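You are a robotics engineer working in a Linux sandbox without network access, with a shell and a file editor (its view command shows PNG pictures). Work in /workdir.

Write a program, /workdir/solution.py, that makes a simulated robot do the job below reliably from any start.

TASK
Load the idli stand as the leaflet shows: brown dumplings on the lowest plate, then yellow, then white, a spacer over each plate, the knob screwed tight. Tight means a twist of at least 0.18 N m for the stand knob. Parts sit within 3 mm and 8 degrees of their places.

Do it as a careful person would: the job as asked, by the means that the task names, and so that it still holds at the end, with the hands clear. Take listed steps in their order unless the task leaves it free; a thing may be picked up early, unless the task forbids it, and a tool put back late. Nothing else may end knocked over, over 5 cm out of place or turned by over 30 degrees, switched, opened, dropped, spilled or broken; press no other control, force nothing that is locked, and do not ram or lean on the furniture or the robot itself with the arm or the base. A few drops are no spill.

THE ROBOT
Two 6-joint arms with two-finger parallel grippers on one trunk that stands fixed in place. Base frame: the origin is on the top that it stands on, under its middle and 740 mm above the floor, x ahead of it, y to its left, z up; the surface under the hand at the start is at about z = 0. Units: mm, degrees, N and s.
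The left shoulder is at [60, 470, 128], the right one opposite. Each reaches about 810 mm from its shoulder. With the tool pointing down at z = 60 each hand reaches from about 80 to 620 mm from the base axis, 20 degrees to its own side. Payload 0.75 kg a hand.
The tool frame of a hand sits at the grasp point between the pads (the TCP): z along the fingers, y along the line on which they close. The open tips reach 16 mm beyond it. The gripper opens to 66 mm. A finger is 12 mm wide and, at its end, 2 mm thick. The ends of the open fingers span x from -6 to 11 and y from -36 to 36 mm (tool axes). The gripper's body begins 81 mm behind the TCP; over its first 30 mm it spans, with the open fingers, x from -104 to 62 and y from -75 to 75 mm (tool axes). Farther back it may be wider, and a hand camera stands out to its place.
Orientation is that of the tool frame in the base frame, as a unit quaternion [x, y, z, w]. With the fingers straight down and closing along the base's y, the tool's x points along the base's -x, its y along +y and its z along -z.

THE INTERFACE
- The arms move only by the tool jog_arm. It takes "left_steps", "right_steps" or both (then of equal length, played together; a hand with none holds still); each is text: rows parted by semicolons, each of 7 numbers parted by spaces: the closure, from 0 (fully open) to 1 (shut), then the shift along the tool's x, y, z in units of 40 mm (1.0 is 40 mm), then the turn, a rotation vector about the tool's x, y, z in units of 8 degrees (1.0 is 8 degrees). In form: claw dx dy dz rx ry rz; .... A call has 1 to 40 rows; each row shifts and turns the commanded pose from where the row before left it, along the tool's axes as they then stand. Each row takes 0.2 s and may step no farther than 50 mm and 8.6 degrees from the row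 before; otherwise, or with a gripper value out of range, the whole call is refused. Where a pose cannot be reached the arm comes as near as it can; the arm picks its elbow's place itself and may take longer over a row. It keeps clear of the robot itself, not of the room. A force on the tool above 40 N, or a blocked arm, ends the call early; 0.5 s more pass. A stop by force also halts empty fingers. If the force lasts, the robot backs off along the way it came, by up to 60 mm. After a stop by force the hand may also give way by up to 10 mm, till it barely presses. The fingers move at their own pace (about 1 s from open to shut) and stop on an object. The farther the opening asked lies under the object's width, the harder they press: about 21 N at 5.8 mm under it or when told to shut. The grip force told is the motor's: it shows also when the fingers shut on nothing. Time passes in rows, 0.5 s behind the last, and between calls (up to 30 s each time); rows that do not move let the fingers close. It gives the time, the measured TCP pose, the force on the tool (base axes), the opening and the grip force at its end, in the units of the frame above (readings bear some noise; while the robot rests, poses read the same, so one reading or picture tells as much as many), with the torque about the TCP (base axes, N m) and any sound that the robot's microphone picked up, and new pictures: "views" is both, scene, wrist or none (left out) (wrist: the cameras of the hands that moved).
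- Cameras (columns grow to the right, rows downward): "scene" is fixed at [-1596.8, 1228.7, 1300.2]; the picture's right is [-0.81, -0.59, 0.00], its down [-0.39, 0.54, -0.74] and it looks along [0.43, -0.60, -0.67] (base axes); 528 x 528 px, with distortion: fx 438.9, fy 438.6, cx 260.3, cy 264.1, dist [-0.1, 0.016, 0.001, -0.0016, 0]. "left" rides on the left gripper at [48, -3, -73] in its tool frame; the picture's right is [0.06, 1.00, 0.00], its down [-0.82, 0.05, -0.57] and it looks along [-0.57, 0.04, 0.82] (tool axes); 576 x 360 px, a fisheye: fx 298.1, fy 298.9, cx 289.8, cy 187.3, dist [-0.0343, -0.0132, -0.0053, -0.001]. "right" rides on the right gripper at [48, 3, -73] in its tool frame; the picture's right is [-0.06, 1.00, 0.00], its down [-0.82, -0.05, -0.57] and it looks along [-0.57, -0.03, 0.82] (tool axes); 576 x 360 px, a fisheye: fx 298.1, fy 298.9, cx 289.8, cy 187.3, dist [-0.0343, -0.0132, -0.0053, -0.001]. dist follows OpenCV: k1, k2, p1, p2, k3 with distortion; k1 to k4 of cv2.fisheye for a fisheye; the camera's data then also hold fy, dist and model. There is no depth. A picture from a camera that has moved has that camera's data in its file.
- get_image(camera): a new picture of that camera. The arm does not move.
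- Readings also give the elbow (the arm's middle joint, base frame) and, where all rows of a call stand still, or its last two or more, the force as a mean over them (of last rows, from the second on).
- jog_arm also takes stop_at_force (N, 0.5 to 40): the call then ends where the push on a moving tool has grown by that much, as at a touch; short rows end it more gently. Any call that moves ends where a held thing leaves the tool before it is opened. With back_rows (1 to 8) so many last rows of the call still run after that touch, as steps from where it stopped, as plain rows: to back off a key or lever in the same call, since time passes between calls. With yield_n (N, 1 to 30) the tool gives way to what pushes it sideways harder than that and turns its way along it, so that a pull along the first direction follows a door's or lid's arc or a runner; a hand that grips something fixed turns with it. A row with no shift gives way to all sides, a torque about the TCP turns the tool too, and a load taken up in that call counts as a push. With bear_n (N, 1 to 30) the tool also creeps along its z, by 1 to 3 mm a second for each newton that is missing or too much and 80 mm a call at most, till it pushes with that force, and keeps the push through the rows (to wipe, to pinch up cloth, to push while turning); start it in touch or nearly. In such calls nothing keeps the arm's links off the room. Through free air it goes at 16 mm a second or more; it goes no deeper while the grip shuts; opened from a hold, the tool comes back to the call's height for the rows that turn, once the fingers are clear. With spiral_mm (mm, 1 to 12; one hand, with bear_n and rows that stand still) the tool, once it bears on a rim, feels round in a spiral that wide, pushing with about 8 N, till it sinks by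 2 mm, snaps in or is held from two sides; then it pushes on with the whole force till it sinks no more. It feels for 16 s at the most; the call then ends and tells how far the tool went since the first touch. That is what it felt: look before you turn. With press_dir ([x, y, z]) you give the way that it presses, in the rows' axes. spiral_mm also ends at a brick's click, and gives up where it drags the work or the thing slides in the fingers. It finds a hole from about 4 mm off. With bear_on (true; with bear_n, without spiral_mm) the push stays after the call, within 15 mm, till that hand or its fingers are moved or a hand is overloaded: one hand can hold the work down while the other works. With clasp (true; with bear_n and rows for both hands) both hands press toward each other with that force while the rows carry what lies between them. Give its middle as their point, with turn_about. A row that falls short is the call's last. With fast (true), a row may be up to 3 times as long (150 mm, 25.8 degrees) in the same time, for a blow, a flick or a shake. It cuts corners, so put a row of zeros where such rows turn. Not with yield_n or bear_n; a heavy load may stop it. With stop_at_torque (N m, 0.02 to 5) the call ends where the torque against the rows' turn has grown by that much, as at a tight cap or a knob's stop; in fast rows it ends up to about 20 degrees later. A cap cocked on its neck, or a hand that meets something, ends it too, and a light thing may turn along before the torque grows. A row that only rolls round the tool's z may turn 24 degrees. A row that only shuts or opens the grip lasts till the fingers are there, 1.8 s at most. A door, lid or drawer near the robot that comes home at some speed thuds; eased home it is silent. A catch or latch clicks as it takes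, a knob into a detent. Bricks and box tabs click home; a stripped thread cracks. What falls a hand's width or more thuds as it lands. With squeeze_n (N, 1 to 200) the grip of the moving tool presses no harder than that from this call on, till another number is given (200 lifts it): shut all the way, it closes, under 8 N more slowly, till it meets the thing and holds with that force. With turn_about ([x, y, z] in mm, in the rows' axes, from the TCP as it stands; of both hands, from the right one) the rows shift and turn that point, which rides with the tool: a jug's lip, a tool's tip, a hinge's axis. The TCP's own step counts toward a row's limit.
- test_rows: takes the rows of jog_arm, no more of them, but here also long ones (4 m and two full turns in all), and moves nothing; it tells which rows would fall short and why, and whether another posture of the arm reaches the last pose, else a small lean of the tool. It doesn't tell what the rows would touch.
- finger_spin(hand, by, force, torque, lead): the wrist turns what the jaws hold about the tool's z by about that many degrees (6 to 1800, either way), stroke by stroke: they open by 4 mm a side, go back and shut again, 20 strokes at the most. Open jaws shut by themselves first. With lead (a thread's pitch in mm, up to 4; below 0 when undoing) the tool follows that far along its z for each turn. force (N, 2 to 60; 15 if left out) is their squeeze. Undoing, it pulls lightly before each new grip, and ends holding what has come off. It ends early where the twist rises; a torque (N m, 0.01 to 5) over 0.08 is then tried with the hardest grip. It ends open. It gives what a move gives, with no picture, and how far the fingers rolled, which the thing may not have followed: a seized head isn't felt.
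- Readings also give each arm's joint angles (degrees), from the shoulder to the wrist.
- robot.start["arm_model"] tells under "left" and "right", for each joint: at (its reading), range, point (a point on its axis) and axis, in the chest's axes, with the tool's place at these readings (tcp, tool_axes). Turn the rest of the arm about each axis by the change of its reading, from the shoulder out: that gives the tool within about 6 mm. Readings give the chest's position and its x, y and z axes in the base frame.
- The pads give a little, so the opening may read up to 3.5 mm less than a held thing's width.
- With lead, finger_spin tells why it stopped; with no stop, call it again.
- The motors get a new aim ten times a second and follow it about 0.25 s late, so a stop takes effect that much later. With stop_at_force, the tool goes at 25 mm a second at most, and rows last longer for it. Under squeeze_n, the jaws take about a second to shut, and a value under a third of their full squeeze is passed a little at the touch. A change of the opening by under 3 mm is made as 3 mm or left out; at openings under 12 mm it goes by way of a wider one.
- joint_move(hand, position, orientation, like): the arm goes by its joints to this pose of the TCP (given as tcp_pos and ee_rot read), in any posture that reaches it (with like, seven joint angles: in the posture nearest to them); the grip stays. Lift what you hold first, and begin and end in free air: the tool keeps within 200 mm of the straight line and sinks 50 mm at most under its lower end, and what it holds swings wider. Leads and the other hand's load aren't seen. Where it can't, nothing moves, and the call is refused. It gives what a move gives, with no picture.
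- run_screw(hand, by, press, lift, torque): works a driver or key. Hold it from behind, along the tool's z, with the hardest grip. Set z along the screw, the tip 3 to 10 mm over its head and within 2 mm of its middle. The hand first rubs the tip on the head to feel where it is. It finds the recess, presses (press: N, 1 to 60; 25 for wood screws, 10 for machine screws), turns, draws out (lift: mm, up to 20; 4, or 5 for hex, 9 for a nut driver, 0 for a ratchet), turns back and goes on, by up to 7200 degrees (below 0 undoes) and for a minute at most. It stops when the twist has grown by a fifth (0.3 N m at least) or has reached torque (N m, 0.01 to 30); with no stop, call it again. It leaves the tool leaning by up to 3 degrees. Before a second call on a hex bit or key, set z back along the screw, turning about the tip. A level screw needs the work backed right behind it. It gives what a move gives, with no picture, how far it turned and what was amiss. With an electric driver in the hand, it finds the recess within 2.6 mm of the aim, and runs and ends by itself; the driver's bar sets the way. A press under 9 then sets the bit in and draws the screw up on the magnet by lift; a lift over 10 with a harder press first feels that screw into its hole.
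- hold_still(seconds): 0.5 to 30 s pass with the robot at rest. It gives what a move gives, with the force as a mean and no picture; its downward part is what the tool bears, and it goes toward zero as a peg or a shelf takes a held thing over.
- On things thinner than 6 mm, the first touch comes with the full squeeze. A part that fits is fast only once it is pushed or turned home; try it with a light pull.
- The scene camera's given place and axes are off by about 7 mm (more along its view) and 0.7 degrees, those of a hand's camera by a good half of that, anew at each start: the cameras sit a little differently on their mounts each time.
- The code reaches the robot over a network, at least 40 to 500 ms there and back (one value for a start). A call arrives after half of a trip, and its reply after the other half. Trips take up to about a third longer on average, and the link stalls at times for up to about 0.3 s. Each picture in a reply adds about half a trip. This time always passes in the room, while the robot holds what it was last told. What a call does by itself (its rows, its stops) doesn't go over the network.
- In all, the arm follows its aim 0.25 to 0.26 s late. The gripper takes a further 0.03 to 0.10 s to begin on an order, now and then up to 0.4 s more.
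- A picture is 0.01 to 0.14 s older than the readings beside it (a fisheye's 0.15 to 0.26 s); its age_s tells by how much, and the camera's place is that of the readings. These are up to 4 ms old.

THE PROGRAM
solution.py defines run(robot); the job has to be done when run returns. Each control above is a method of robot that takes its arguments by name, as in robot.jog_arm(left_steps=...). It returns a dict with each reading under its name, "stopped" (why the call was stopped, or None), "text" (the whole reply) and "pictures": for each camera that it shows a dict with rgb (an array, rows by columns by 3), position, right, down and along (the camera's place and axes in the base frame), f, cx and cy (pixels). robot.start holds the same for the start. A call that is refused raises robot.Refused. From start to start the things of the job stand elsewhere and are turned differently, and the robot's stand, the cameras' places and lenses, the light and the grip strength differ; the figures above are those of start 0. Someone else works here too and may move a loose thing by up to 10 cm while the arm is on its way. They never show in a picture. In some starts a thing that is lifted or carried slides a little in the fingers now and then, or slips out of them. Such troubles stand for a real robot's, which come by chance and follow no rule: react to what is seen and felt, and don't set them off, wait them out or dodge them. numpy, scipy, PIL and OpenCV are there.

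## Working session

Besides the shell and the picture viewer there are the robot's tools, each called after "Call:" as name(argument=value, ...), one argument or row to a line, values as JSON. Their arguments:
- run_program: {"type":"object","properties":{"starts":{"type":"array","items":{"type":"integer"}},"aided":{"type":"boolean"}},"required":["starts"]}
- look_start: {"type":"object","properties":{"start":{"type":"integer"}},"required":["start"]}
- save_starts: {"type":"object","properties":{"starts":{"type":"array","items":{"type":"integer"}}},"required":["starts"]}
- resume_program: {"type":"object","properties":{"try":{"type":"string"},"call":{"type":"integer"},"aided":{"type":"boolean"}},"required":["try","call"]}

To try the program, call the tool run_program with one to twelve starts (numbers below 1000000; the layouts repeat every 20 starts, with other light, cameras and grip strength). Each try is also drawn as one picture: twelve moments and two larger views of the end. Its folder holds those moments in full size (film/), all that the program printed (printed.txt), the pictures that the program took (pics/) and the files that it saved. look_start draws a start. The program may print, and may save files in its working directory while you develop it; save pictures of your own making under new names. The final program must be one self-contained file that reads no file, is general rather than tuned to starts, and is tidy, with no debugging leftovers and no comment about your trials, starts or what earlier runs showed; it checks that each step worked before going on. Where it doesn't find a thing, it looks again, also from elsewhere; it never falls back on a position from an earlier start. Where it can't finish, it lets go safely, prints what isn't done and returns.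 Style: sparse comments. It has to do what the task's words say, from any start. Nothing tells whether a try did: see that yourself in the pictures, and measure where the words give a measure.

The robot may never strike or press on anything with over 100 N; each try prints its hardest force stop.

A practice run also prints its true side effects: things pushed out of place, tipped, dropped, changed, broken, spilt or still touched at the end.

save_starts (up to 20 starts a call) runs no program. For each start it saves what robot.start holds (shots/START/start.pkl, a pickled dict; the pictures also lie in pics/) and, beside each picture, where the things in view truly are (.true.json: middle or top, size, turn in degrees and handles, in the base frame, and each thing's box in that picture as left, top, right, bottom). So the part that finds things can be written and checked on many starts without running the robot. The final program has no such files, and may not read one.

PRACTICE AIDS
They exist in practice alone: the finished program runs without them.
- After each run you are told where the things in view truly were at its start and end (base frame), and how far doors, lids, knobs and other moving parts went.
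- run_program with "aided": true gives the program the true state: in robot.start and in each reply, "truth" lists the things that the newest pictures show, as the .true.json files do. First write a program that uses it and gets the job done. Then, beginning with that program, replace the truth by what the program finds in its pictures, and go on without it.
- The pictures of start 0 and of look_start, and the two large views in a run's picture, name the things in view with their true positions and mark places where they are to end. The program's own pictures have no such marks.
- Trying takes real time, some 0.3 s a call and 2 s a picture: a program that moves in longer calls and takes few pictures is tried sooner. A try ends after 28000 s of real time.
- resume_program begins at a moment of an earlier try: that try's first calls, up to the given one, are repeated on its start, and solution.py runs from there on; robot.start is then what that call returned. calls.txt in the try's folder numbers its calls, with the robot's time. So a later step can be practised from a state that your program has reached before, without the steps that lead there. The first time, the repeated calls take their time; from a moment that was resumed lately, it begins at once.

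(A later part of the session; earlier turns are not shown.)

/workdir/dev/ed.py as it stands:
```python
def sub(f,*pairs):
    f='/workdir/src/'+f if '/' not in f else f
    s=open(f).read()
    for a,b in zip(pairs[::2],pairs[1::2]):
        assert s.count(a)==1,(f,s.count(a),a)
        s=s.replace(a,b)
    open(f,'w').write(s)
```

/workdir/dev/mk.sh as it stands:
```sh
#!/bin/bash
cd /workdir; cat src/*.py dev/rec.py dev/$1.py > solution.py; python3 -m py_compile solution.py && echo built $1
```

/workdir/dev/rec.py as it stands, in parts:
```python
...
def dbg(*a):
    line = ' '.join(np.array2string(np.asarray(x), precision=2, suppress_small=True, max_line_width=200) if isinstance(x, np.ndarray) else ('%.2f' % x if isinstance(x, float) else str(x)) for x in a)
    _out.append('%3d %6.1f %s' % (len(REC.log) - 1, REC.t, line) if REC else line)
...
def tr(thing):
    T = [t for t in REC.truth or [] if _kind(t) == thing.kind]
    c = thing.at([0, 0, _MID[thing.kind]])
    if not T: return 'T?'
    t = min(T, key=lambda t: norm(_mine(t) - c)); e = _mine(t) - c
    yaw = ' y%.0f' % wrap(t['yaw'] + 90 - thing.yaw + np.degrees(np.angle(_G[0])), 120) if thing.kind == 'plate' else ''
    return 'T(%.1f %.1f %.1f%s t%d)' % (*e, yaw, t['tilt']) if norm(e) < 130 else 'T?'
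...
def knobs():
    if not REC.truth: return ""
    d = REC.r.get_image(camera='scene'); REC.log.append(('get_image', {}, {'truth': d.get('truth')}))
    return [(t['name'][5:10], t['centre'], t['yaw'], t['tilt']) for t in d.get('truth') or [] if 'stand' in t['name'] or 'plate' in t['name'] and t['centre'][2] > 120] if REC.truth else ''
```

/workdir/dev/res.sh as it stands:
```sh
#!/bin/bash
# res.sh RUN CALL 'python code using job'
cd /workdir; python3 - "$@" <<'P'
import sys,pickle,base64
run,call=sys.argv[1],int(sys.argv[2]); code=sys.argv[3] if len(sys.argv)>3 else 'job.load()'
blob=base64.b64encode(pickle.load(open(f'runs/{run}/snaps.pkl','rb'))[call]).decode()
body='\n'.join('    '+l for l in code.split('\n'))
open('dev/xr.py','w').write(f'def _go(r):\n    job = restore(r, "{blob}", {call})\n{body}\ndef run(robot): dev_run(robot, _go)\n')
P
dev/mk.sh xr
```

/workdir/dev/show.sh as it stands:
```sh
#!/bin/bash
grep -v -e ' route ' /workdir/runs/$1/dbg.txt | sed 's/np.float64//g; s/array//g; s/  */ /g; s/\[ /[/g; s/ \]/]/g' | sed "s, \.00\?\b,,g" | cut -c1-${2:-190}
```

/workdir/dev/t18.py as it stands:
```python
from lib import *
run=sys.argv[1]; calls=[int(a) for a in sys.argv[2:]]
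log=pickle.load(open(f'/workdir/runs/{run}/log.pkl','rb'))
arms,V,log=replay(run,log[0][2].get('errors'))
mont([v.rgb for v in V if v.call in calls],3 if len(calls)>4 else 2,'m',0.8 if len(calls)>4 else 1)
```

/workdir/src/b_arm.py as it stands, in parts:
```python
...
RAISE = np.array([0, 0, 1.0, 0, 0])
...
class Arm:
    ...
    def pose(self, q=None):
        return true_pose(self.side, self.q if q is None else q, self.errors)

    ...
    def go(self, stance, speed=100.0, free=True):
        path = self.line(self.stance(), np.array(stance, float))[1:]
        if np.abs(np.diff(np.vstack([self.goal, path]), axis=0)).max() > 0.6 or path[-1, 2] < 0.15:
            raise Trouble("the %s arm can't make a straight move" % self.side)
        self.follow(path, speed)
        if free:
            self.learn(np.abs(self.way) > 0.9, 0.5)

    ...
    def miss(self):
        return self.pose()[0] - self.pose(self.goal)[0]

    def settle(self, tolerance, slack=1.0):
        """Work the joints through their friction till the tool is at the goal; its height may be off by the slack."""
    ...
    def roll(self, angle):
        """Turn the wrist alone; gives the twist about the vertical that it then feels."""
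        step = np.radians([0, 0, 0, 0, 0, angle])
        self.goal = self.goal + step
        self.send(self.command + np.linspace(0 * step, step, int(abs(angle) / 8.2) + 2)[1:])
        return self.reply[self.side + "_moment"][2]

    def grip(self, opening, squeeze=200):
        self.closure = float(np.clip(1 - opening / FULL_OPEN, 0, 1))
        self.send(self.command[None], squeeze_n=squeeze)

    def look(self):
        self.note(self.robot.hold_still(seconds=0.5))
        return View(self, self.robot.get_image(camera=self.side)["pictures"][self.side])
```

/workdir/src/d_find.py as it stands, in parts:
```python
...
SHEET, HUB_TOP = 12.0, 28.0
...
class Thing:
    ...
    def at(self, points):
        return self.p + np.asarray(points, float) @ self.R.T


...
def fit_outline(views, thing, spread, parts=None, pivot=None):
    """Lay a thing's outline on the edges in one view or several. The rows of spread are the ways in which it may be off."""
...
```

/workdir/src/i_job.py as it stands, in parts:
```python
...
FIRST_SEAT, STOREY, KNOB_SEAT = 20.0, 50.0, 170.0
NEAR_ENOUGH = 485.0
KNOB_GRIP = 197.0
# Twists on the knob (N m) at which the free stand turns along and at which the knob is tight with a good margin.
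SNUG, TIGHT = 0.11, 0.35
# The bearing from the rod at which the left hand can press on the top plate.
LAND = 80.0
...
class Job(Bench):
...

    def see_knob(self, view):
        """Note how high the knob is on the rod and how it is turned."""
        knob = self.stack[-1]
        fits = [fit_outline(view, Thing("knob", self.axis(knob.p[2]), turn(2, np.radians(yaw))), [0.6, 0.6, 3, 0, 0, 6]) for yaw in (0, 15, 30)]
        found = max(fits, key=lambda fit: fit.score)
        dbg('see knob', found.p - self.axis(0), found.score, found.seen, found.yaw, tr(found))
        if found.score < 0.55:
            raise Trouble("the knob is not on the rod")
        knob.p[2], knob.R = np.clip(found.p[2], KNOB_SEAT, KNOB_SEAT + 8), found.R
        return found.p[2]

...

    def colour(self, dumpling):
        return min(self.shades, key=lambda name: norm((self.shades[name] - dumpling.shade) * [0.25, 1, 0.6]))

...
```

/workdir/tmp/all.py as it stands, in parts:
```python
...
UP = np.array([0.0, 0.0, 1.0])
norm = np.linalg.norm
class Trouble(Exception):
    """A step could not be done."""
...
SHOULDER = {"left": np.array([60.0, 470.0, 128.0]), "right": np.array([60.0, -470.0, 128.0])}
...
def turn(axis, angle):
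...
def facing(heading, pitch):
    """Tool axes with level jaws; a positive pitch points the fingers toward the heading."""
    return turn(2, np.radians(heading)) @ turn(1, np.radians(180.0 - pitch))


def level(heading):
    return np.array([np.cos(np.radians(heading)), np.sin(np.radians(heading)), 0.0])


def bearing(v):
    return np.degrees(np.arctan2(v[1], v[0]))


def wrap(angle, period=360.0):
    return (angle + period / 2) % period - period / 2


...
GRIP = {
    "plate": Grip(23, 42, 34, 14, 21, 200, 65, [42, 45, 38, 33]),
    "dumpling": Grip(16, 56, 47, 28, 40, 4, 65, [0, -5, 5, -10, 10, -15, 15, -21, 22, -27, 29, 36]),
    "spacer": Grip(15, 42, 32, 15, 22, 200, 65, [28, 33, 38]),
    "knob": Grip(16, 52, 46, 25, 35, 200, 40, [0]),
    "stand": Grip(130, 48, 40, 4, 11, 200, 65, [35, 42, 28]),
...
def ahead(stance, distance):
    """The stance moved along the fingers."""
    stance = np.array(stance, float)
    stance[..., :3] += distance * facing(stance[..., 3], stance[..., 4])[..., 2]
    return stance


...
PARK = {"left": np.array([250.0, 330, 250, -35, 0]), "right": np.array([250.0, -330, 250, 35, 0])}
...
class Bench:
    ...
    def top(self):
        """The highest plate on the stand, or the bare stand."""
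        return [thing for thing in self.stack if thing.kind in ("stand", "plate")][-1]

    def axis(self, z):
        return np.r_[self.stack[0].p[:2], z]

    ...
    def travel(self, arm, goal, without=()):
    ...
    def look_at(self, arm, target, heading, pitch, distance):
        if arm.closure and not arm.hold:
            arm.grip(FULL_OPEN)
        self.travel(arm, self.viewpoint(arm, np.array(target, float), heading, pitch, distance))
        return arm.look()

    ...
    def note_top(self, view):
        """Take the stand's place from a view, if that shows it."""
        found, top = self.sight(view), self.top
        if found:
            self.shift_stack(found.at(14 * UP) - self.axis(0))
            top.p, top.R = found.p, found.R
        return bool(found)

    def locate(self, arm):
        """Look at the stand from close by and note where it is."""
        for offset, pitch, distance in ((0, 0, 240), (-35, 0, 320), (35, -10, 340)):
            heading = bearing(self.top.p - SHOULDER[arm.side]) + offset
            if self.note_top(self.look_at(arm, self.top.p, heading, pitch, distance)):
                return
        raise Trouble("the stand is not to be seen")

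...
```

Call:
resume_program(
  try="025_start6",
  call=575,
  aided=true,
)

```text
start 6: the program ran to its end; ended at 1096 s after 172 calls; force stops 0; side effects: none; picture: runs/026_start6/film.png
truly, at the start (base frame, mm): idli stand middle [309.0, 34.0, 92.0], turned -89.0 degrees; idli plate middle [251.0, 201.0, 18.0], turned -89.0 degrees; brass spacer middle [425.0, -133.0, 15.0], turned -90.0 degrees; brown dumpling middle [218.0, -150.0, 23.0], turned -90.0 degrees; brown dumpling middle [287.0, -225.0, 23.0], turned -90.0 degrees; brown dumpling middle [356.0, -300.0, 23.0], turned -90.0 degrees; idli plate middle [248.0, 365.0, 18.0], turned -89.0 degrees; brass spacer middle [425.0, -188.0, 15.0], turned -90.0 degrees; yellow dumpling middle [287.0, -150.0, 23.0], turned -90.0 degrees; yellow dumpling middle [356.0, -225.0, 23.0], turned -90.0 degrees; yellow dumpling middle [218.0, -300.0, 23.0], turned -90.0 degrees; idli plate middle [391.0, 286.0, 18.0], turned -89.0 degrees; brass spacer middle [425.0, -243.0, 15.0], turned -90.0 degrees; white dumpling middle [356.0, -150.0, 23.0], turned -90.0 degrees; white dumpling middle [218.0, -225.0, 23.0], turned -90.0 degrees; white dumpling middle [287.0, -300.0, 23.0], turned -90.0 degrees
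truly, at the end (base frame, mm): idli stand middle [293.0, -33.0, 92.0], turned -155.0 degrees; idli plate middle [293.0, -33.0, 34.0], turned -127.0 degrees; brown dumpling middle [330.0, -18.0, 41.0], turned -141.0 degrees; brown dumpling middle [259.0, -10.0, 41.0], turned 1.0 degrees; idli plate middle [293.0, -33.0, 134.0], turned -128.0 degrees; brass spacer middle [293.0, -34.0, 109.0], turned -164.0 degrees; yellow dumpling middle [325.0, -56.0, 91.0], turned -54.0 degrees; yellow dumpling middle [297.0, 6.0, 91.0], turned 156.0 degrees; yellow dumpling middle [256.0, -48.0, 91.0], turned -135.0 degrees; idli plate middle [293.0, -33.0, 84.0], turned 54.0 degrees; brass spacer middle [293.0, -33.0, 159.0], turned -162.0 degrees; white dumpling middle [331.0, -18.0, 141.0], turned 141.0 degrees; white dumpling middle [287.0, -74.0, 141.0], turned 133.0 degrees; white dumpling middle [262.0, -8.0, 141.0], turned -156.0 degrees; stand knob middle [293.0, -33.0, 181.0], turned 15.0 degrees; green tray middle [320.0, 284.0, 7.0], turned -89.0 degrees
```

```bash
cd /workdir; dev/show.sh 026_start6 200
```

```text
 0 0.0 SNAP 575 17
 4 832.5 sight right plate [-0.07 -0.07 0.] 0.74 1.00 152.57 12 T(-0.5 0.1 0.0 y-1 t0)
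 9 842.3 see knob [-0.58 -0.02 176.44] 0.70 1.00 -3.83 T(1.1 0.1 0.1 t0)
 14 847.7 friction 0.08
 18 852.3 settled 3
 19 853.5 knob grip 31.00 [0.09 0.18 -0.1] [289.05 -29.05 197.85]
 22 857.7 stroke 1 0.03 [0. -0.12 3.89] [('stand', [295.0, -29.0, 92.0], -87.0, 0), ('plate', [294.0, -30.0, 134.0], -58.0, 0), (' knob', [295.0, -29.0, 188.0], -50.0, 0)]
 24 860.8 stroke 2 0.01 [-0.89 -1.43 3.34] [('stand', [293.0, -31.0, 92.0], -86.0, 0), ('plate', [293.0, -31.0, 134.0], -57.0, 0), (' knob', [293.0, -31.0, 188.0], -140.0, 0)]
 26 864.1 stroke 3 0.02 [-0.99 -1.73 2.95] [('stand', [293.0, -31.0, 92.0], -86.0, 0), ('plate', [293.0, -31.0, 134.0], -57.0, 0), (' knob', [293.0, -31.0, 187.0], 130.0, 0)]
 30 875.2 knob grip 29.90 [0.69 -0.5 2.62] [289.64 -29.74 200.58]
 33 879.3 stroke 4 0.00 [-0.29 -2.11 5.91] [('stand', [293.0, -30.0, 92.0], -86.0, 0), ('plate', [293.0, -30.0, 134.0], -58.0, 0), (' knob', [293.0, -30.0, 187.0], 40.0, 0)]
 35 882.4 stroke 5 0.01 [-2.47 -1.23 5.7] [('stand', [293.0, -29.0, 92.0], -87.0, 0), ('plate', [293.0, -30.0, 134.0], -58.0, 0), (' knob', [293.0, -30.0, 187.0], -49.0, 0)]
 37 885.5 stroke 6 0.01 [-2.18 -0.53 5.39] [('stand', [293.0, -30.0, 92.0], -86.0, 0), ('plate', [293.0, -31.0, 134.0], -57.0, 0), (' knob', [293.0, -31.0, 187.0], -140.0, 0)]
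 41 896.4 knob grip 31.00 [-0.5 -0.21 2.34] [288.46 -29.44 200.29]
 44 900.5 stroke 7 0.02 [-0.79 -0.92 6.09] [('stand', [294.0, -30.0, 92.0], -87.0, 0), ('plate', [293.0, -30.0, 134.0], -58.0, 0), (' knob', [294.0, -30.0, 186.0], 130.0, 0)]
 46 903.8 stroke 8 0.02 [-1.19 -0.72 5.79] [('stand', [294.0, -30.0, 92.0], -87.0, 0), ('plate', [293.0, -30.0, 134.0], -58.0, 0), (' knob', [294.0, -30.0, 186.0], 40.0, 0)]
 48 906.9 stroke 9 0.02 [-0.19 -1.82 5.4] [('stand', [294.0, -31.0, 92.0], -89.0, 0), ('plate', [294.0, -31.0, 134.0], -60.0, 0), (' knob', [294.0, -31.0, 186.0], -50.0, 0)]
 52 918.3 knob grip 30.20 [1.28 -0.7 2.2] [290.23 -29.94 200.15]
 55 922.4 stroke 10 0.04 [0.2 -2.21 5.71] [('stand', [294.0, -30.0, 92.0], -89.0, 0), ('plate', [294.0, -31.0, 134.0], -60.0, 0), (' knob', [294.0, -30.0, 185.0], -139.0, 0)]
 57 925.6 stroke 11 0.05 [-1.68 -1.22 5.4] [('stand', [294.0, -30.0, 92.0], -90.0, 0), ('plate', [294.0, -30.0, 134.0], -61.0, 0), (' knob', [294.0, -30.0, 185.0], 131.0, 0)]
 59 928.7 stroke 12 0.04 [-1.39 -0.22 5.07] [('stand', [294.0, -30.0, 92.0], -89.0, 0), ('plate', [293.0, -31.0, 134.0], -61.0, 0), (' knob', [294.0, -30.0, 185.0], 40.0, 0)]
 63 939.8 knob grip 31.00 [0.49 -0.51 2.14] [289.45 -29.74 200.09]
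 66 944.0 stroke 13 0.01 [-0.3 -2.12 5.79] [('stand', [294.0, -30.0, 92.0], -89.0, 0), ('plate', [293.0, -30.0, 134.0], -61.0, 0), (' knob', [294.0, -30.0, 184.0], -48.0, 0)]
 68 947.3 stroke 14 -0.01 [-2.28 -0.83 5.59] [('stand', [294.0, -30.0, 92.0], -90.0, 0), ('plate', [293.0, -30.0, 134.0], -61.0, 0), (' knob', [294.0, -30.0, 184.0], -138.0, 0)]
 70 950.4 stroke 15 0.02 [-0.4 -1.32 5.07] [('stand', [295.0, -32.0, 92.0], -92.0, 0), ('plate', [294.0, -32.0, 134.0], -63.0, 0), (' knob', [295.0, -32.0, 184.0], 132.0, 0)]
 74 961.5 knob grip 30.40 [0.59 -1.7 3.04] [289.55 -30.94 201.]
 77 965.7 stroke 16 0.00 [0.3 -2.11 6.23] [('stand', [294.0, -31.0, 92.0], -93.0, 0), ('plate', [294.0, -31.0, 134.0], -64.0, 0), (' knob', [294.0, -31.0, 183.0], 43.0, 0)]
 79 968.8 stroke 17 0.07 [-0.59 -1.41 6.03] [('stand', [294.0, -31.0, 92.0], -93.0, 0), ('plate', [294.0, -31.0, 134.0], -64.0, 0), (' knob', [294.0, -31.0, 183.0], -47.0, 0)]
 81 971.9 stroke 18 0.01 [-0.4 -1.02 5.77] [('stand', [294.0, -31.0, 92.0], -93.0, 0), ('plate', [294.0, -31.0, 134.0], -64.0, 0), (' knob', [294.0, -31.0, 183.0], -138.0, 0)]
 85 982.9 knob grip 31.00 [0.69 -1.2 2.81] [289.65 -30.44 200.77]
 88 987.1 stroke 19 0.03 [0.2 -2.01 6.89] [('stand', [294.0, -30.0, 92.0], -93.0, 0), ('plate', [294.0, -31.0, 134.0], -64.0, 0), (' knob', [294.0, -30.0, 182.0], 134.0, 0)]
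 90 990.3 stroke 20 0.02 [-0.6 -1.52 6.19] [('stand', [294.0, -30.0, 92.0], -93.0, 0), ('plate', [294.0, -31.0, 134.0], -64.0, 0), (' knob', [294.0, -30.0, 182.0], 44.0, 0)]
 92 993.4 stroke 21 0.02 [-0.4 -0.81 5.98] [('stand', [294.0, -30.0, 92.0], -93.0, 0), ('plate', [294.0, -31.0, 134.0], -64.0, 0), (' knob', [294.0, -30.0, 182.0], -46.0, 0)]
 96 1004.8 knob grip 30.80 [0.69 -0.71 2.14] [289.65 -29.94 200.09]
 99 1009.1 stroke 22 0.02 [0. -1.71 5.8] [('stand', [294.0, -30.0, 92.0], -93.0, 0), ('plate', [294.0, -30.0, 134.0], -64.0, 0), (' knob', [294.0, -30.0, 182.0], -135.0, 0)]
101 1012.2 stroke 23 0.27 [-1.68 -1.53 5.4] [('stand', [294.0, -30.0, 92.0], -107.0, 0), ('plate', [293.0, -31.0, 134.0], -78.0, 0), (' knob', [294.0, -30.0, 181.0], 135.0, 0)]
107 1019.9 sight right plate [-1.22 -1.38 0.] 0.78 1.00 132.18 12 T(-0.3 -0.5 0.0 y-0 t0)
111 1024.2 see knob [-1.25 -1.23 175.29] 0.82 1.00 1.09 T(1.9 1.8 -5.8 t0)
116 1029.9 friction 0.06
120 1034.4 settled 3
121 1035.7 knob grip 30.40 [0.03 -0.17 1.08] [287.78 -30.86 196.58]
124 1039.0 spin 52.18 0.27 [('stand', [293.0, -32.0, 92.0], -154.0, 0), ('plate', [293.0, -31.0, 134.0], -126.0, 0), (' knob', [293.0, -32.0, 181.0], 84.0, 0)]
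128 1045.6 no sight left 0.53 1.00
129 1048.5 settled 0
131 1051.4 press [5.58 -6.17 29.4] [0.3, -1.1, 19.1] [('stand', [293.0, -32.0, 92.0], -154.0, 0), ('plate', [293.0, -32.0, 134.0], -126.0, 0), (' knob', [293.0, -32.0, 181.0], 84.0, 0)]
133 1052.7 tighten 0.19 30.40 100.99 [-0.77 -0.68 5.02] [('stand', [293.0, -32.0, 92.0], -154.0, 0), ('plate', [292.0, -31.0, 134.0], -126.0, 0), (' knob', [293.0, -32.0, 181.0], 75.0, 0)]
135 1054.0 tighten 0.24 30.40 110.14 [-0.77 -0.68 4.92] [('stand', [293.0, -32.0, 92.0], -154.0, 0), ('plate', [292.0, -32.0, 134.0], -126.0, 0), (' knob', [293.0, -32.0, 181.0], 66.0, 0)]
137 1055.4 tighten 0.23 30.40 119.23 [-0.67 -0.58 4.92] [('stand', [293.0, -32.0, 92.0], -154.0, 0), ('plate', [292.0, -32.0, 134.0], -126.0, 0), (' knob', [293.0, -32.0, 181.0], 57.0, 0)]
139 1056.7 tighten 0.24 30.40 127.74 [-0.67 -0.58 4.91] [('stand', [293.0, -32.0, 92.0], -154.0, 0), ('plate', [292.0, -32.0, 134.0], -126.0, 0), (' knob', [293.0, -32.0, 181.0], 48.0, 0)]
141 1058.0 tighten 0.27 30.40 136.88 [-0.57 -0.58 4.92] [('stand', [293.0, -32.0, 92.0], -154.0, 0), ('plate', [292.0, -32.0, 134.0], -126.0, 0), (' knob', [293.0, -32.0, 181.0], 39.0, 0)]
143 1059.3 tighten 0.29 30.40 145.68 [-0.47 -0.58 4.93] [('stand', [293.0, -32.0, 92.0], -154.0, 0), ('plate', [292.0, -32.0, 134.0], -127.0, 0), (' knob', [293.0, -32.0, 181.0], 31.0, 0)]
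147 1065.9 knob grip 31.00 [-0.37 -1.07 3.67] [287.38 -31.76 199.17]
150 1068.2 tighten 0.28 30.80 64.92 [-0.87 -1.28 7.21] [('stand', [293.0, -32.0, 92.0], -154.0, 0), ('plate', [292.0, -32.0, 134.0], -127.0, 0), (' knob', [293.0, -32.0, 181.0], 29.0, 0)]
152 1069.5 tighten 0.25 30.40 73.90 [-1.86 -0.98 7.31] [('stand', [293.0, -32.0, 92.0], -154.0, 0), ('plate', [292.0, -32.0, 134.0], -127.0, 0), (' knob', [293.0, -32.0, 181.0], 27.0, 0)]
154 1070.8 tighten 0.33 30.40 82.63 [-2.65 -0.69 7.3] [('stand', [293.0, -32.0, 92.0], -154.0, 0), ('plate', [292.0, -32.0, 134.0], -127.0, 0), (' knob', [293.0, -32.0, 181.0], 25.0, 0)]
156 1072.1 tighten 0.23 30.10 92.25 [-4.54 0.4 7.19] [('stand', [293.0, -32.0, 92.0], -154.0, 0), ('plate', [292.0, -32.0, 134.0], -127.0, 0), (' knob', [293.0, -32.0, 181.0], 23.0, 0)]
158 1073.4 tighten 0.19 28.80 101.39 [-5.73 2.7 7.06] [('stand', [293.0, -32.0, 92.0], -154.0, 0), ('plate', [292.0, -32.0, 134.0], -127.0, 0), (' knob', [293.0, -32.0, 181.0], 23.0, 0)]
160 1074.7 tighten 0.11 27.40 110.21 [-7.32 4.49 7.01] [('stand', [293.0, -32.0, 92.0], -154.0, 0), ('plate', [292.0, -32.0, 134.0], -127.0, 0), (' knob', [293.0, -32.0, 181.0], 23.0, 0)]
162 1076.0 tighten 0.45 27.00 118.74 [-6.24 4.9 7.2] [('stand', [293.0, -33.0, 92.0], -155.0, 0), ('plate', [293.0, -33.0, 134.0], -128.0, 0), (' knob', [293.0, -33.0, 181.0], 15.0, 0)]
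172 1095.8 sight right plate [-0.69 -2.37 0.] 0.67 1.00 81.88 9 T(0.5 -0.1 0.0 y0 t0)
172 1095.8 see knob [0.32 -0.13 169.9] 0.77 1.00 10.17 T(0.2 -0.0 -0.4 t0)
```

```bash
cd /workdir/dev; python3 - <<'P'
from ed import sub
s=open('/workdir/src/i_job.py').read()
a=s.index('    def see_knob(self'); b=s.index('    def colour(self')
new='''    def see_knob(self, view, play):
        """The knob on the rod as a view shows it; its height may be off by the play."""
        starts = [Thing("knob", self.axis(self.stack[-1].p[2]), turn(2, np.radians(yaw))) for yaw in (0, 15, 30)]
        found = max((fit_outline(view, start, [0.8, 0.8, play, 0, 0, 6]) for start in starts), key=lambda fit: fit.score)
        dbg('see knob', found.p - self.axis(0), found.score, found.seen, found.yaw, tr(found))
        if found.score < 0.55:
            raise Trouble("the knob is not on the rod")
        return found

    def shut_on_knob(self):
        """Grip the knob and bear down on it a little."""
        arm = self.right
        arm.go(np.r_[self.axis(KNOB_GRIP), arm.stance()[3], 0], 70, free=False)
        arm.settle(0.8, 1.5)
        arm.grip(0)
        dbg('knob grip', arm.width, arm.miss(), arm.pose()[0])
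        if not GRIP["knob"].least < arm.width < GRIP["knob"].most:
            raise Trouble("the fingers missed the knob")
        arm.go(arm.stance() - 3 * RAISE, 30, free=False)

    def reach_knob(self, roll):
        """Grip the knob on the rod by two flats, with the wrist rolled about this far."""
        arm = self.right
        heading = bearing(self.axis(0) - SHOULDER["right"]) - roll
        arm.grip(GRIP["knob"].loose)
        self.travel(arm, np.r_[self.axis(KNOB_GRIP + 50), heading, 0])
        heading += wrap(self.see_knob(arm.look(), 1).yaw + 22.5 - heading, 45)
        arm.go(np.r_[self.axis(KNOB_GRIP + 50), heading, 0], 150)
        self.drag = np.mean([arm.roll(angle) * np.sign(angle) for angle in (8, 8, -8, -8)])
        dbg('friction', self.drag)
        self.shut_on_knob()

    def let_knob_go(self):
        self.right.grip(GRIP["knob"].loose)
        self.right.go(self.right.stance() + 50 * RAISE, 70)

    def run_down(self):
        """Turn the knob, stroke by stroke, till it bears on the spacer."""
        arm = self.right
        self.locate(arm)
        self.reach_knob(-130)
        for _ in range(13):
            for _ in range(3):
                twist = arm.roll(90) - self.drag
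                dbg('stroke', twist, arm.miss())
                if twist > SNUG:
                    self.let_knob_go()
                    self.stack[-1].p[2] = KNOB_SEAT
                    return
            arm.grip(GRIP["knob"].loose)
            arm.roll(-270)
            self.shut_on_knob()
        raise Trouble("the knob doesn't screw down")

    def wrench(self, angle):
        """Turn the gripped knob by small steps, till it is tight or starts to slip; gives the greatest twist."""
        arm, most = self.right, 0.0
        start, width = arm.pose()[0], arm.width
        for _ in range(int(angle / 8)):
            twist = arm.roll(8) - self.drag
            dbg('wrench', twist, arm.width, np.degrees(arm.q[5]), arm.pose()[0] - start, knobs())
            if norm(arm.pose()[0] - start) > 3.5 or abs(arm.width - width) > 1.5:
                break
            most = max(most, twist)
            if most > TIGHT:
                break
        return most

    def steady_stand(self):
        """Press the left fingertips on the top plate, between two dumplings."""
        arm, land = self.left, LAND + wrap(self.top.yaw - LAND, 120)
        stance = np.r_[self.top.at(SHEET * UP) + 48 * level(land) - facing(land - 180, 68) @ [8, 0, 16], land - 180, 68]
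        arm.grip(0)
        self.travel(arm, ahead(stance, -90) + 25 * RAISE)
        arm.go(stance + 12 * RAISE, 60)
        arm.settle(1.5, 3.0)
        arm.go(stance - 30 * RAISE, 25, free=False)
        dbg('press', arm.miss(), arm.reply['left_ft_force'], knobs())
        if arm.miss()[2] < 18:
            raise Trouble("the left hand doesn't bear on the plate")

    def tighten(self):
        arm, twists = self.right, [0.0]
        self.travel(self.left, PARK["left"])
        self.run_down()
        for _ in range(7):
            self.locate(arm)
            spin = (self.top.yaw - LAND + 15) % 120 - 15
            if spin > 15:
                self.reach_knob(-spin / 2)
                self.wrench(spin + 8)
            else:
                self.reach_knob(55)
                self.steady_stand()
                twists.append(self.wrench(160 - np.degrees(arm.goal[5])))
                arm.grip(GRIP["knob"].loose)
                self.left.go(self.left.stance() + 45 * RAISE, 40)
                self.left.go(ahead(self.left.stance(), -90), 90)
            self.let_knob_go()
            if max(twists) > TIGHT - 0.02 * (len(twists) - 2):
                break
        else:
            raise Trouble("the knob is not tight")
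        self.travel(self.left, PARK["left"])
        view = self.look_at(arm, self.axis(150), bearing(self.top.p - SHOULDER["right"]), 25, 220)
        self.note_top(view)
        if self.see_knob(view, 3).p[2] > KNOB_SEAT + 3:
            raise Trouble("the knob is not down on its seat")
        self.tight = True

'''
s=s[:a]+new+s[b:]
open('/workdir/src/i_job.py','w').write(s)
sub('i_job.py','KNOB_GRIP = 197.0','KNOB_GRIP = 189.0','SNUG, TIGHT = 0.11, 0.35','SNUG, TIGHT = 0.13, 0.35')
P
cd /workdir; dev/res.sh 025_start6 575 'job.load()'
```

```text
built xr
```

Call:
resume_program(
  try="025_start6",
  call=575,
  aided=true,
)

```text
start 6: the program ran to its end; ended at 1114 s after 180 calls; force stops 0; side effects: none; picture: runs/027_start6/film.png
truly, at the start (base frame, mm): idli stand middle [309.0, 34.0, 92.0], turned -89.0 degrees; idli plate middle [251.0, 201.0, 18.0], turned -89.0 degrees; brass spacer middle [425.0, -133.0, 15.0], turned -90.0 degrees; brown dumpling middle [218.0, -150.0, 23.0], turned -90.0 degrees; brown dumpling middle [287.0, -225.0, 23.0], turned -90.0 degrees; brown dumpling middle [356.0, -300.0, 23.0], turned -90.0 degrees; idli plate middle [248.0, 365.0, 18.0], turned -89.0 degrees; brass spacer middle [425.0, -188.0, 15.0], turned -90.0 degrees; yellow dumpling middle [287.0, -150.0, 23.0], turned -90.0 degrees; yellow dumpling middle [356.0, -225.0, 23.0], turned -90.0 degrees; yellow dumpling middle [218.0, -300.0, 23.0], turned -90.0 degrees; idli plate middle [391.0, 286.0, 18.0], turned -89.0 degrees; brass spacer middle [425.0, -243.0, 15.0], turned -90.0 degrees; white dumpling middle [356.0, -150.0, 23.0], turned -90.0 degrees; white dumpling middle [218.0, -225.0, 23.0], turned -90.0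 degrees; white dumpling middle [287.0, -300.0, 23.0], turned -90.0 degrees
truly, at the end (base frame, mm): idli plate middle [292.0, -33.0, 34.0], turned -123.0 degrees; brown dumpling middle [328.0, -14.0, 42.0], turned -136.0 degrees; idli plate middle [292.0, -33.0, 134.0], turned -123.0 degrees; yellow dumpling middle [293.0, 7.0, 91.0], turned 160.0 degrees; idli plate middle [292.0, -33.0, 84.0], turned 58.0 degrees; brass spacer middle [292.0, -33.0, 159.0], turned -157.0 degrees; white dumpling middle [328.0, -15.0, 141.0], turned 146.0 degrees; white dumpling middle [290.0, -74.0, 141.0], turned 138.0 degrees; white dumpling middle [259.0, -10.0, 141.0], turned -151.0 degrees; stand knob middle [292.0, -33.0, 181.0], turned 3.0 degrees; green tray middle [320.0, 284.0, 7.0], turned -89.0 degrees; blue tray middle [320.0, -225.0, 7.0], turned -90.0 degrees; leaflet middle [577.0, 9.0, 133.0], turned -89.0 degrees
```

```bash
cd /workdir; dev/show.sh 027_start6 200 | grep -v -e settled | sed "s/('stand', //; s/('plate', //; s/(' knob', //; s/\.0\b//g"
```

```text
 0 0 SNAP 575 17
 5 834.9 sight right plate [-0.05 0.13 0.] 0.73 1.00 152.71 12 T(-0.6 -0 0 y-1 t0)
 9 842.8 see knob [-0.57 -0.11 176.59] 0.69 1.00 38.02 T(1 0.1 -0.1 t0)
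 14 848.2 friction 0.08
 18 853 knob grip 28.40 [-0.15 0.04 0.5] [288.87 -29.08 188.]
 20 857.2 stroke -0.04 [0.05 -1.56 3.1]
 21 860 stroke -0.01 [1.04 -1.95 2.6]
 22 862.9 stroke 0.01 [0.35 -2.86 2.32]
 29 876.4 knob grip 28.60 [0.55 -1.65 -1.13] [289.57 -30.78 189.37]
 31 880.5 stroke 0.01 [0.25 -2.05 1.33]
 32 883.4 stroke 0.03 [0.25 -1.96 0.73]
 33 886.3 stroke 0.04 [-0.05 -2.36 0.43]
 38 897.8 knob grip 29.20 [0.84 -1.05 -0.37] [289.86 -30.17 189.12]
 40 901.9 stroke 0.03 [0.35 -3.06 1.74]
 41 904.8 stroke 0.04 [-0.85 -2.07 1.53]
 42 907.7 stroke 0.04 [-0.55 -1.06 1.51]
 46 918.3 knob grip 30.20 [1.04 -1.15 0.84] [290.06 -30.27 188.93]
 48 922.4 stroke 0.05 [0.05 -2.16 2.92]
 49 925.4 stroke 0.01 [-1.44 -0.87 2.49]
 50 928.2 stroke 0.02 [-0.54 -0.56 2.09]
 54 938.9 knob grip 30.20 [0.65 -1.15 -0.13] [289.66 -30.28 189.04]
 56 943 stroke -0.03 [0.25 -2.55 2.86]
 57 945.9 stroke 0.01 [-0.75 -1.36 2.43]
 58 948.9 stroke 0.03 [0.05 -1.05 2.01]
 62 959.6 knob grip 30.40 [1.14 -1.34 0.07] [290.16 -30.47 189.64]
 64 963.7 stroke -0.01 [0.65 -2.85 2.75]
 65 966.6 stroke 0.01 [-0.45 -2.16 2.33]
 66 969.4 stroke 0.05 [-0.06 -1.06 2.09]
 72 982.1 knob grip 30.10 [0.94 -0.95 0.03] [289.96 -30.07 189.32]
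 74 986.4 stroke -0.02 [0.55 -2.25 2.12]
 75 989.3 stroke 0.04 [0.25 -1.75 1.81]
 76 992.1 stroke 0.00 [0.65 -1.55 1.51]
 80 1003 knob grip 31.00 [0.95 -1.75 -0.25] [289.96 -30.88 188.63]
 82 1007.1 stroke -0.02 [0.65 -2.25 2.33]
 83 1010 stroke 0.21 [0.25 -2.25 2.44]
 89 1017.8 sight right plate [0.02 -2.38 0.] 0.78 1.00 132.84 12 T(0.4 0.3 0 y0 t0)
 93 1022.2 see knob [0.74 0.45 170.87] 0.73 1.00 4.61 T(-0.3 -0.2 -1.4 t0)
 98 1027.8 friction 0.07
104 1034.4 knob grip 29.90 [0.32 -0.16 0.26] [289.34 -31.59 188.14]
107 1036.7 wrench 0.11 29.50 -0.34 [-0.98 -1.71 -0.04] [[294, -32, 134], -80, 0), [294, -32, 181], 135, 0)]
109 1037.8 wrench 0.19 29.50 7.50 [-1.27 -1.21 -0.04] [[294, -32, 134], -86, 0), [294, -32, 181], 128, 0)]
111 1038.9 wrench 0.23 29.50 15.15 [-1.77 -0.81 -0.25] [[293, -32, 134], -93, 0), [294, -31, 181], 121, 0)]
113 1040.1 wrench 0.23 29.50 23.28 [-2.07 -0.81 -0.25] [[293, -32, 134], -99, 0), [294, -32, 181], 113, 0)]
115 1041.2 wrench 0.19 29.50 31.52 [-2.06 -0.61 -0.25] [[293, -32, 134], -107, 0), [294, -32, 181], 105, 0)]
117 1042.3 wrench 0.18 29.50 39.16 [-2.26 -1.21 -0.03] [[293, -32, 134], -114, 0), [293, -32, 181], 98, 0)]
119 1043.4 wrench 0.16 29.50 47.30 [-2.56 -1.32 -0.14] [[293, -32, 134], -122, 0), [293, -32, 181], 90, 0)]
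125 1051.5 sight right plate [-1.81 -0.81 0.] 0.74 1.00 87.95 11 T(0.3 0.1 0 y0 t0)
129 1056.7 see knob [-1.53 -0.25 174.58] 0.81 1.00 0.94 T(1.9 0.3 -5.1 t0)
134 1062.2 friction 0.07
139 1068.2 knob grip 29.90 [1.39 0.16 0.1] [288.47 -32.09 188.99]
146 1081.2 press [2.96 -7.58 29.37] [0.4, 0.6, 18.5] [[293, -32, 134], -121, 0), [293, -32, 181], 91, 0)]
148 1082.5 wrench 0.09 29.50 48.44 [-0.78 -0.7 0.02] [[293, -32, 134], -121, 0), [293, -32, 181], 86, 0)]
150 1083.6 wrench 0.17 29.50 55.76 [-0.79 -0.7 -0.11] [[293, -32, 134], -121, 0), [293, -32, 181], 79, 0)]
152 1084.7 wrench 0.16 29.50 64.05 [-1.08 -0.81 -0.1] [[293, -32, 134], -121, 0), [293, -32, 181], 72, 0)]
154 1085.8 wrench 0.22 29.50 71.88 [-1.18 -0.81 -0.2] [[293, -33, 134], -122, 0), [293, -33, 181], 64, 0)]
156 1086.9 wrench 0.23 29.50 79.94 [-1.28 -0.81 -0.2] [[292, -33, 134], -122, 0), [293, -33, 181], 56, 0)]
158 1088 wrench 0.25 29.50 87.85 [-1.48 -0.51 -0.09] [[292, -33, 134], -122, 0), [293, -33, 181], 49, 0)]
160 1089.1 wrench 0.25 29.50 95.91 [-1.57 -0.51 -0.1] [[292, -33, 134], -122, 0), [293, -33, 181], 41, 0)]
162 1090.2 wrench 0.28 29.50 104.01 [-1.58 -0.41 -0.2] [[292, -33, 134], -122, 0), [293, -33, 181], 33, 0)]
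164 1091.4 wrench 0.32 29.50 112.04 [-1.57 -0.41 -0.19] [[292, -33, 134], -122, 0), [293, -33, 181], 26, 0)]
166 1092.4 wrench 0.31 29.50 119.71 [-1.68 -0.41 -0.2] [[292, -33, 134], -123, 0), [293, -33, 181], 18, 0)]
168 1093.5 wrench 0.35 29.50 127.48 [-1.58 -0.31 -0.2] [[292, -33, 134], -123, 0), [293, -33, 181], 11, 0)]
170 1094.7 wrench 0.39 29.70 135.83 [-1.87 -0.61 -0.18] [[292, -33, 134], -123, 0), [292, -33, 181], 3, 0)]
180 1114 sight right plate [-1.18 -1.17 0.] 0.66 1.00 86.62 11 T(0.5 0.2 0 y0 t0)
180 1114 see knob [0.28 -0.05 169.83] 0.80 1.00 2.77 T(0.2 0.3 -0.3 t0)
```

```bash
cd /workdir
cd dev; python3 t18.py 027_start6 180 129; cd ..; dev/mk.sh x3
```

```text
built x3
```

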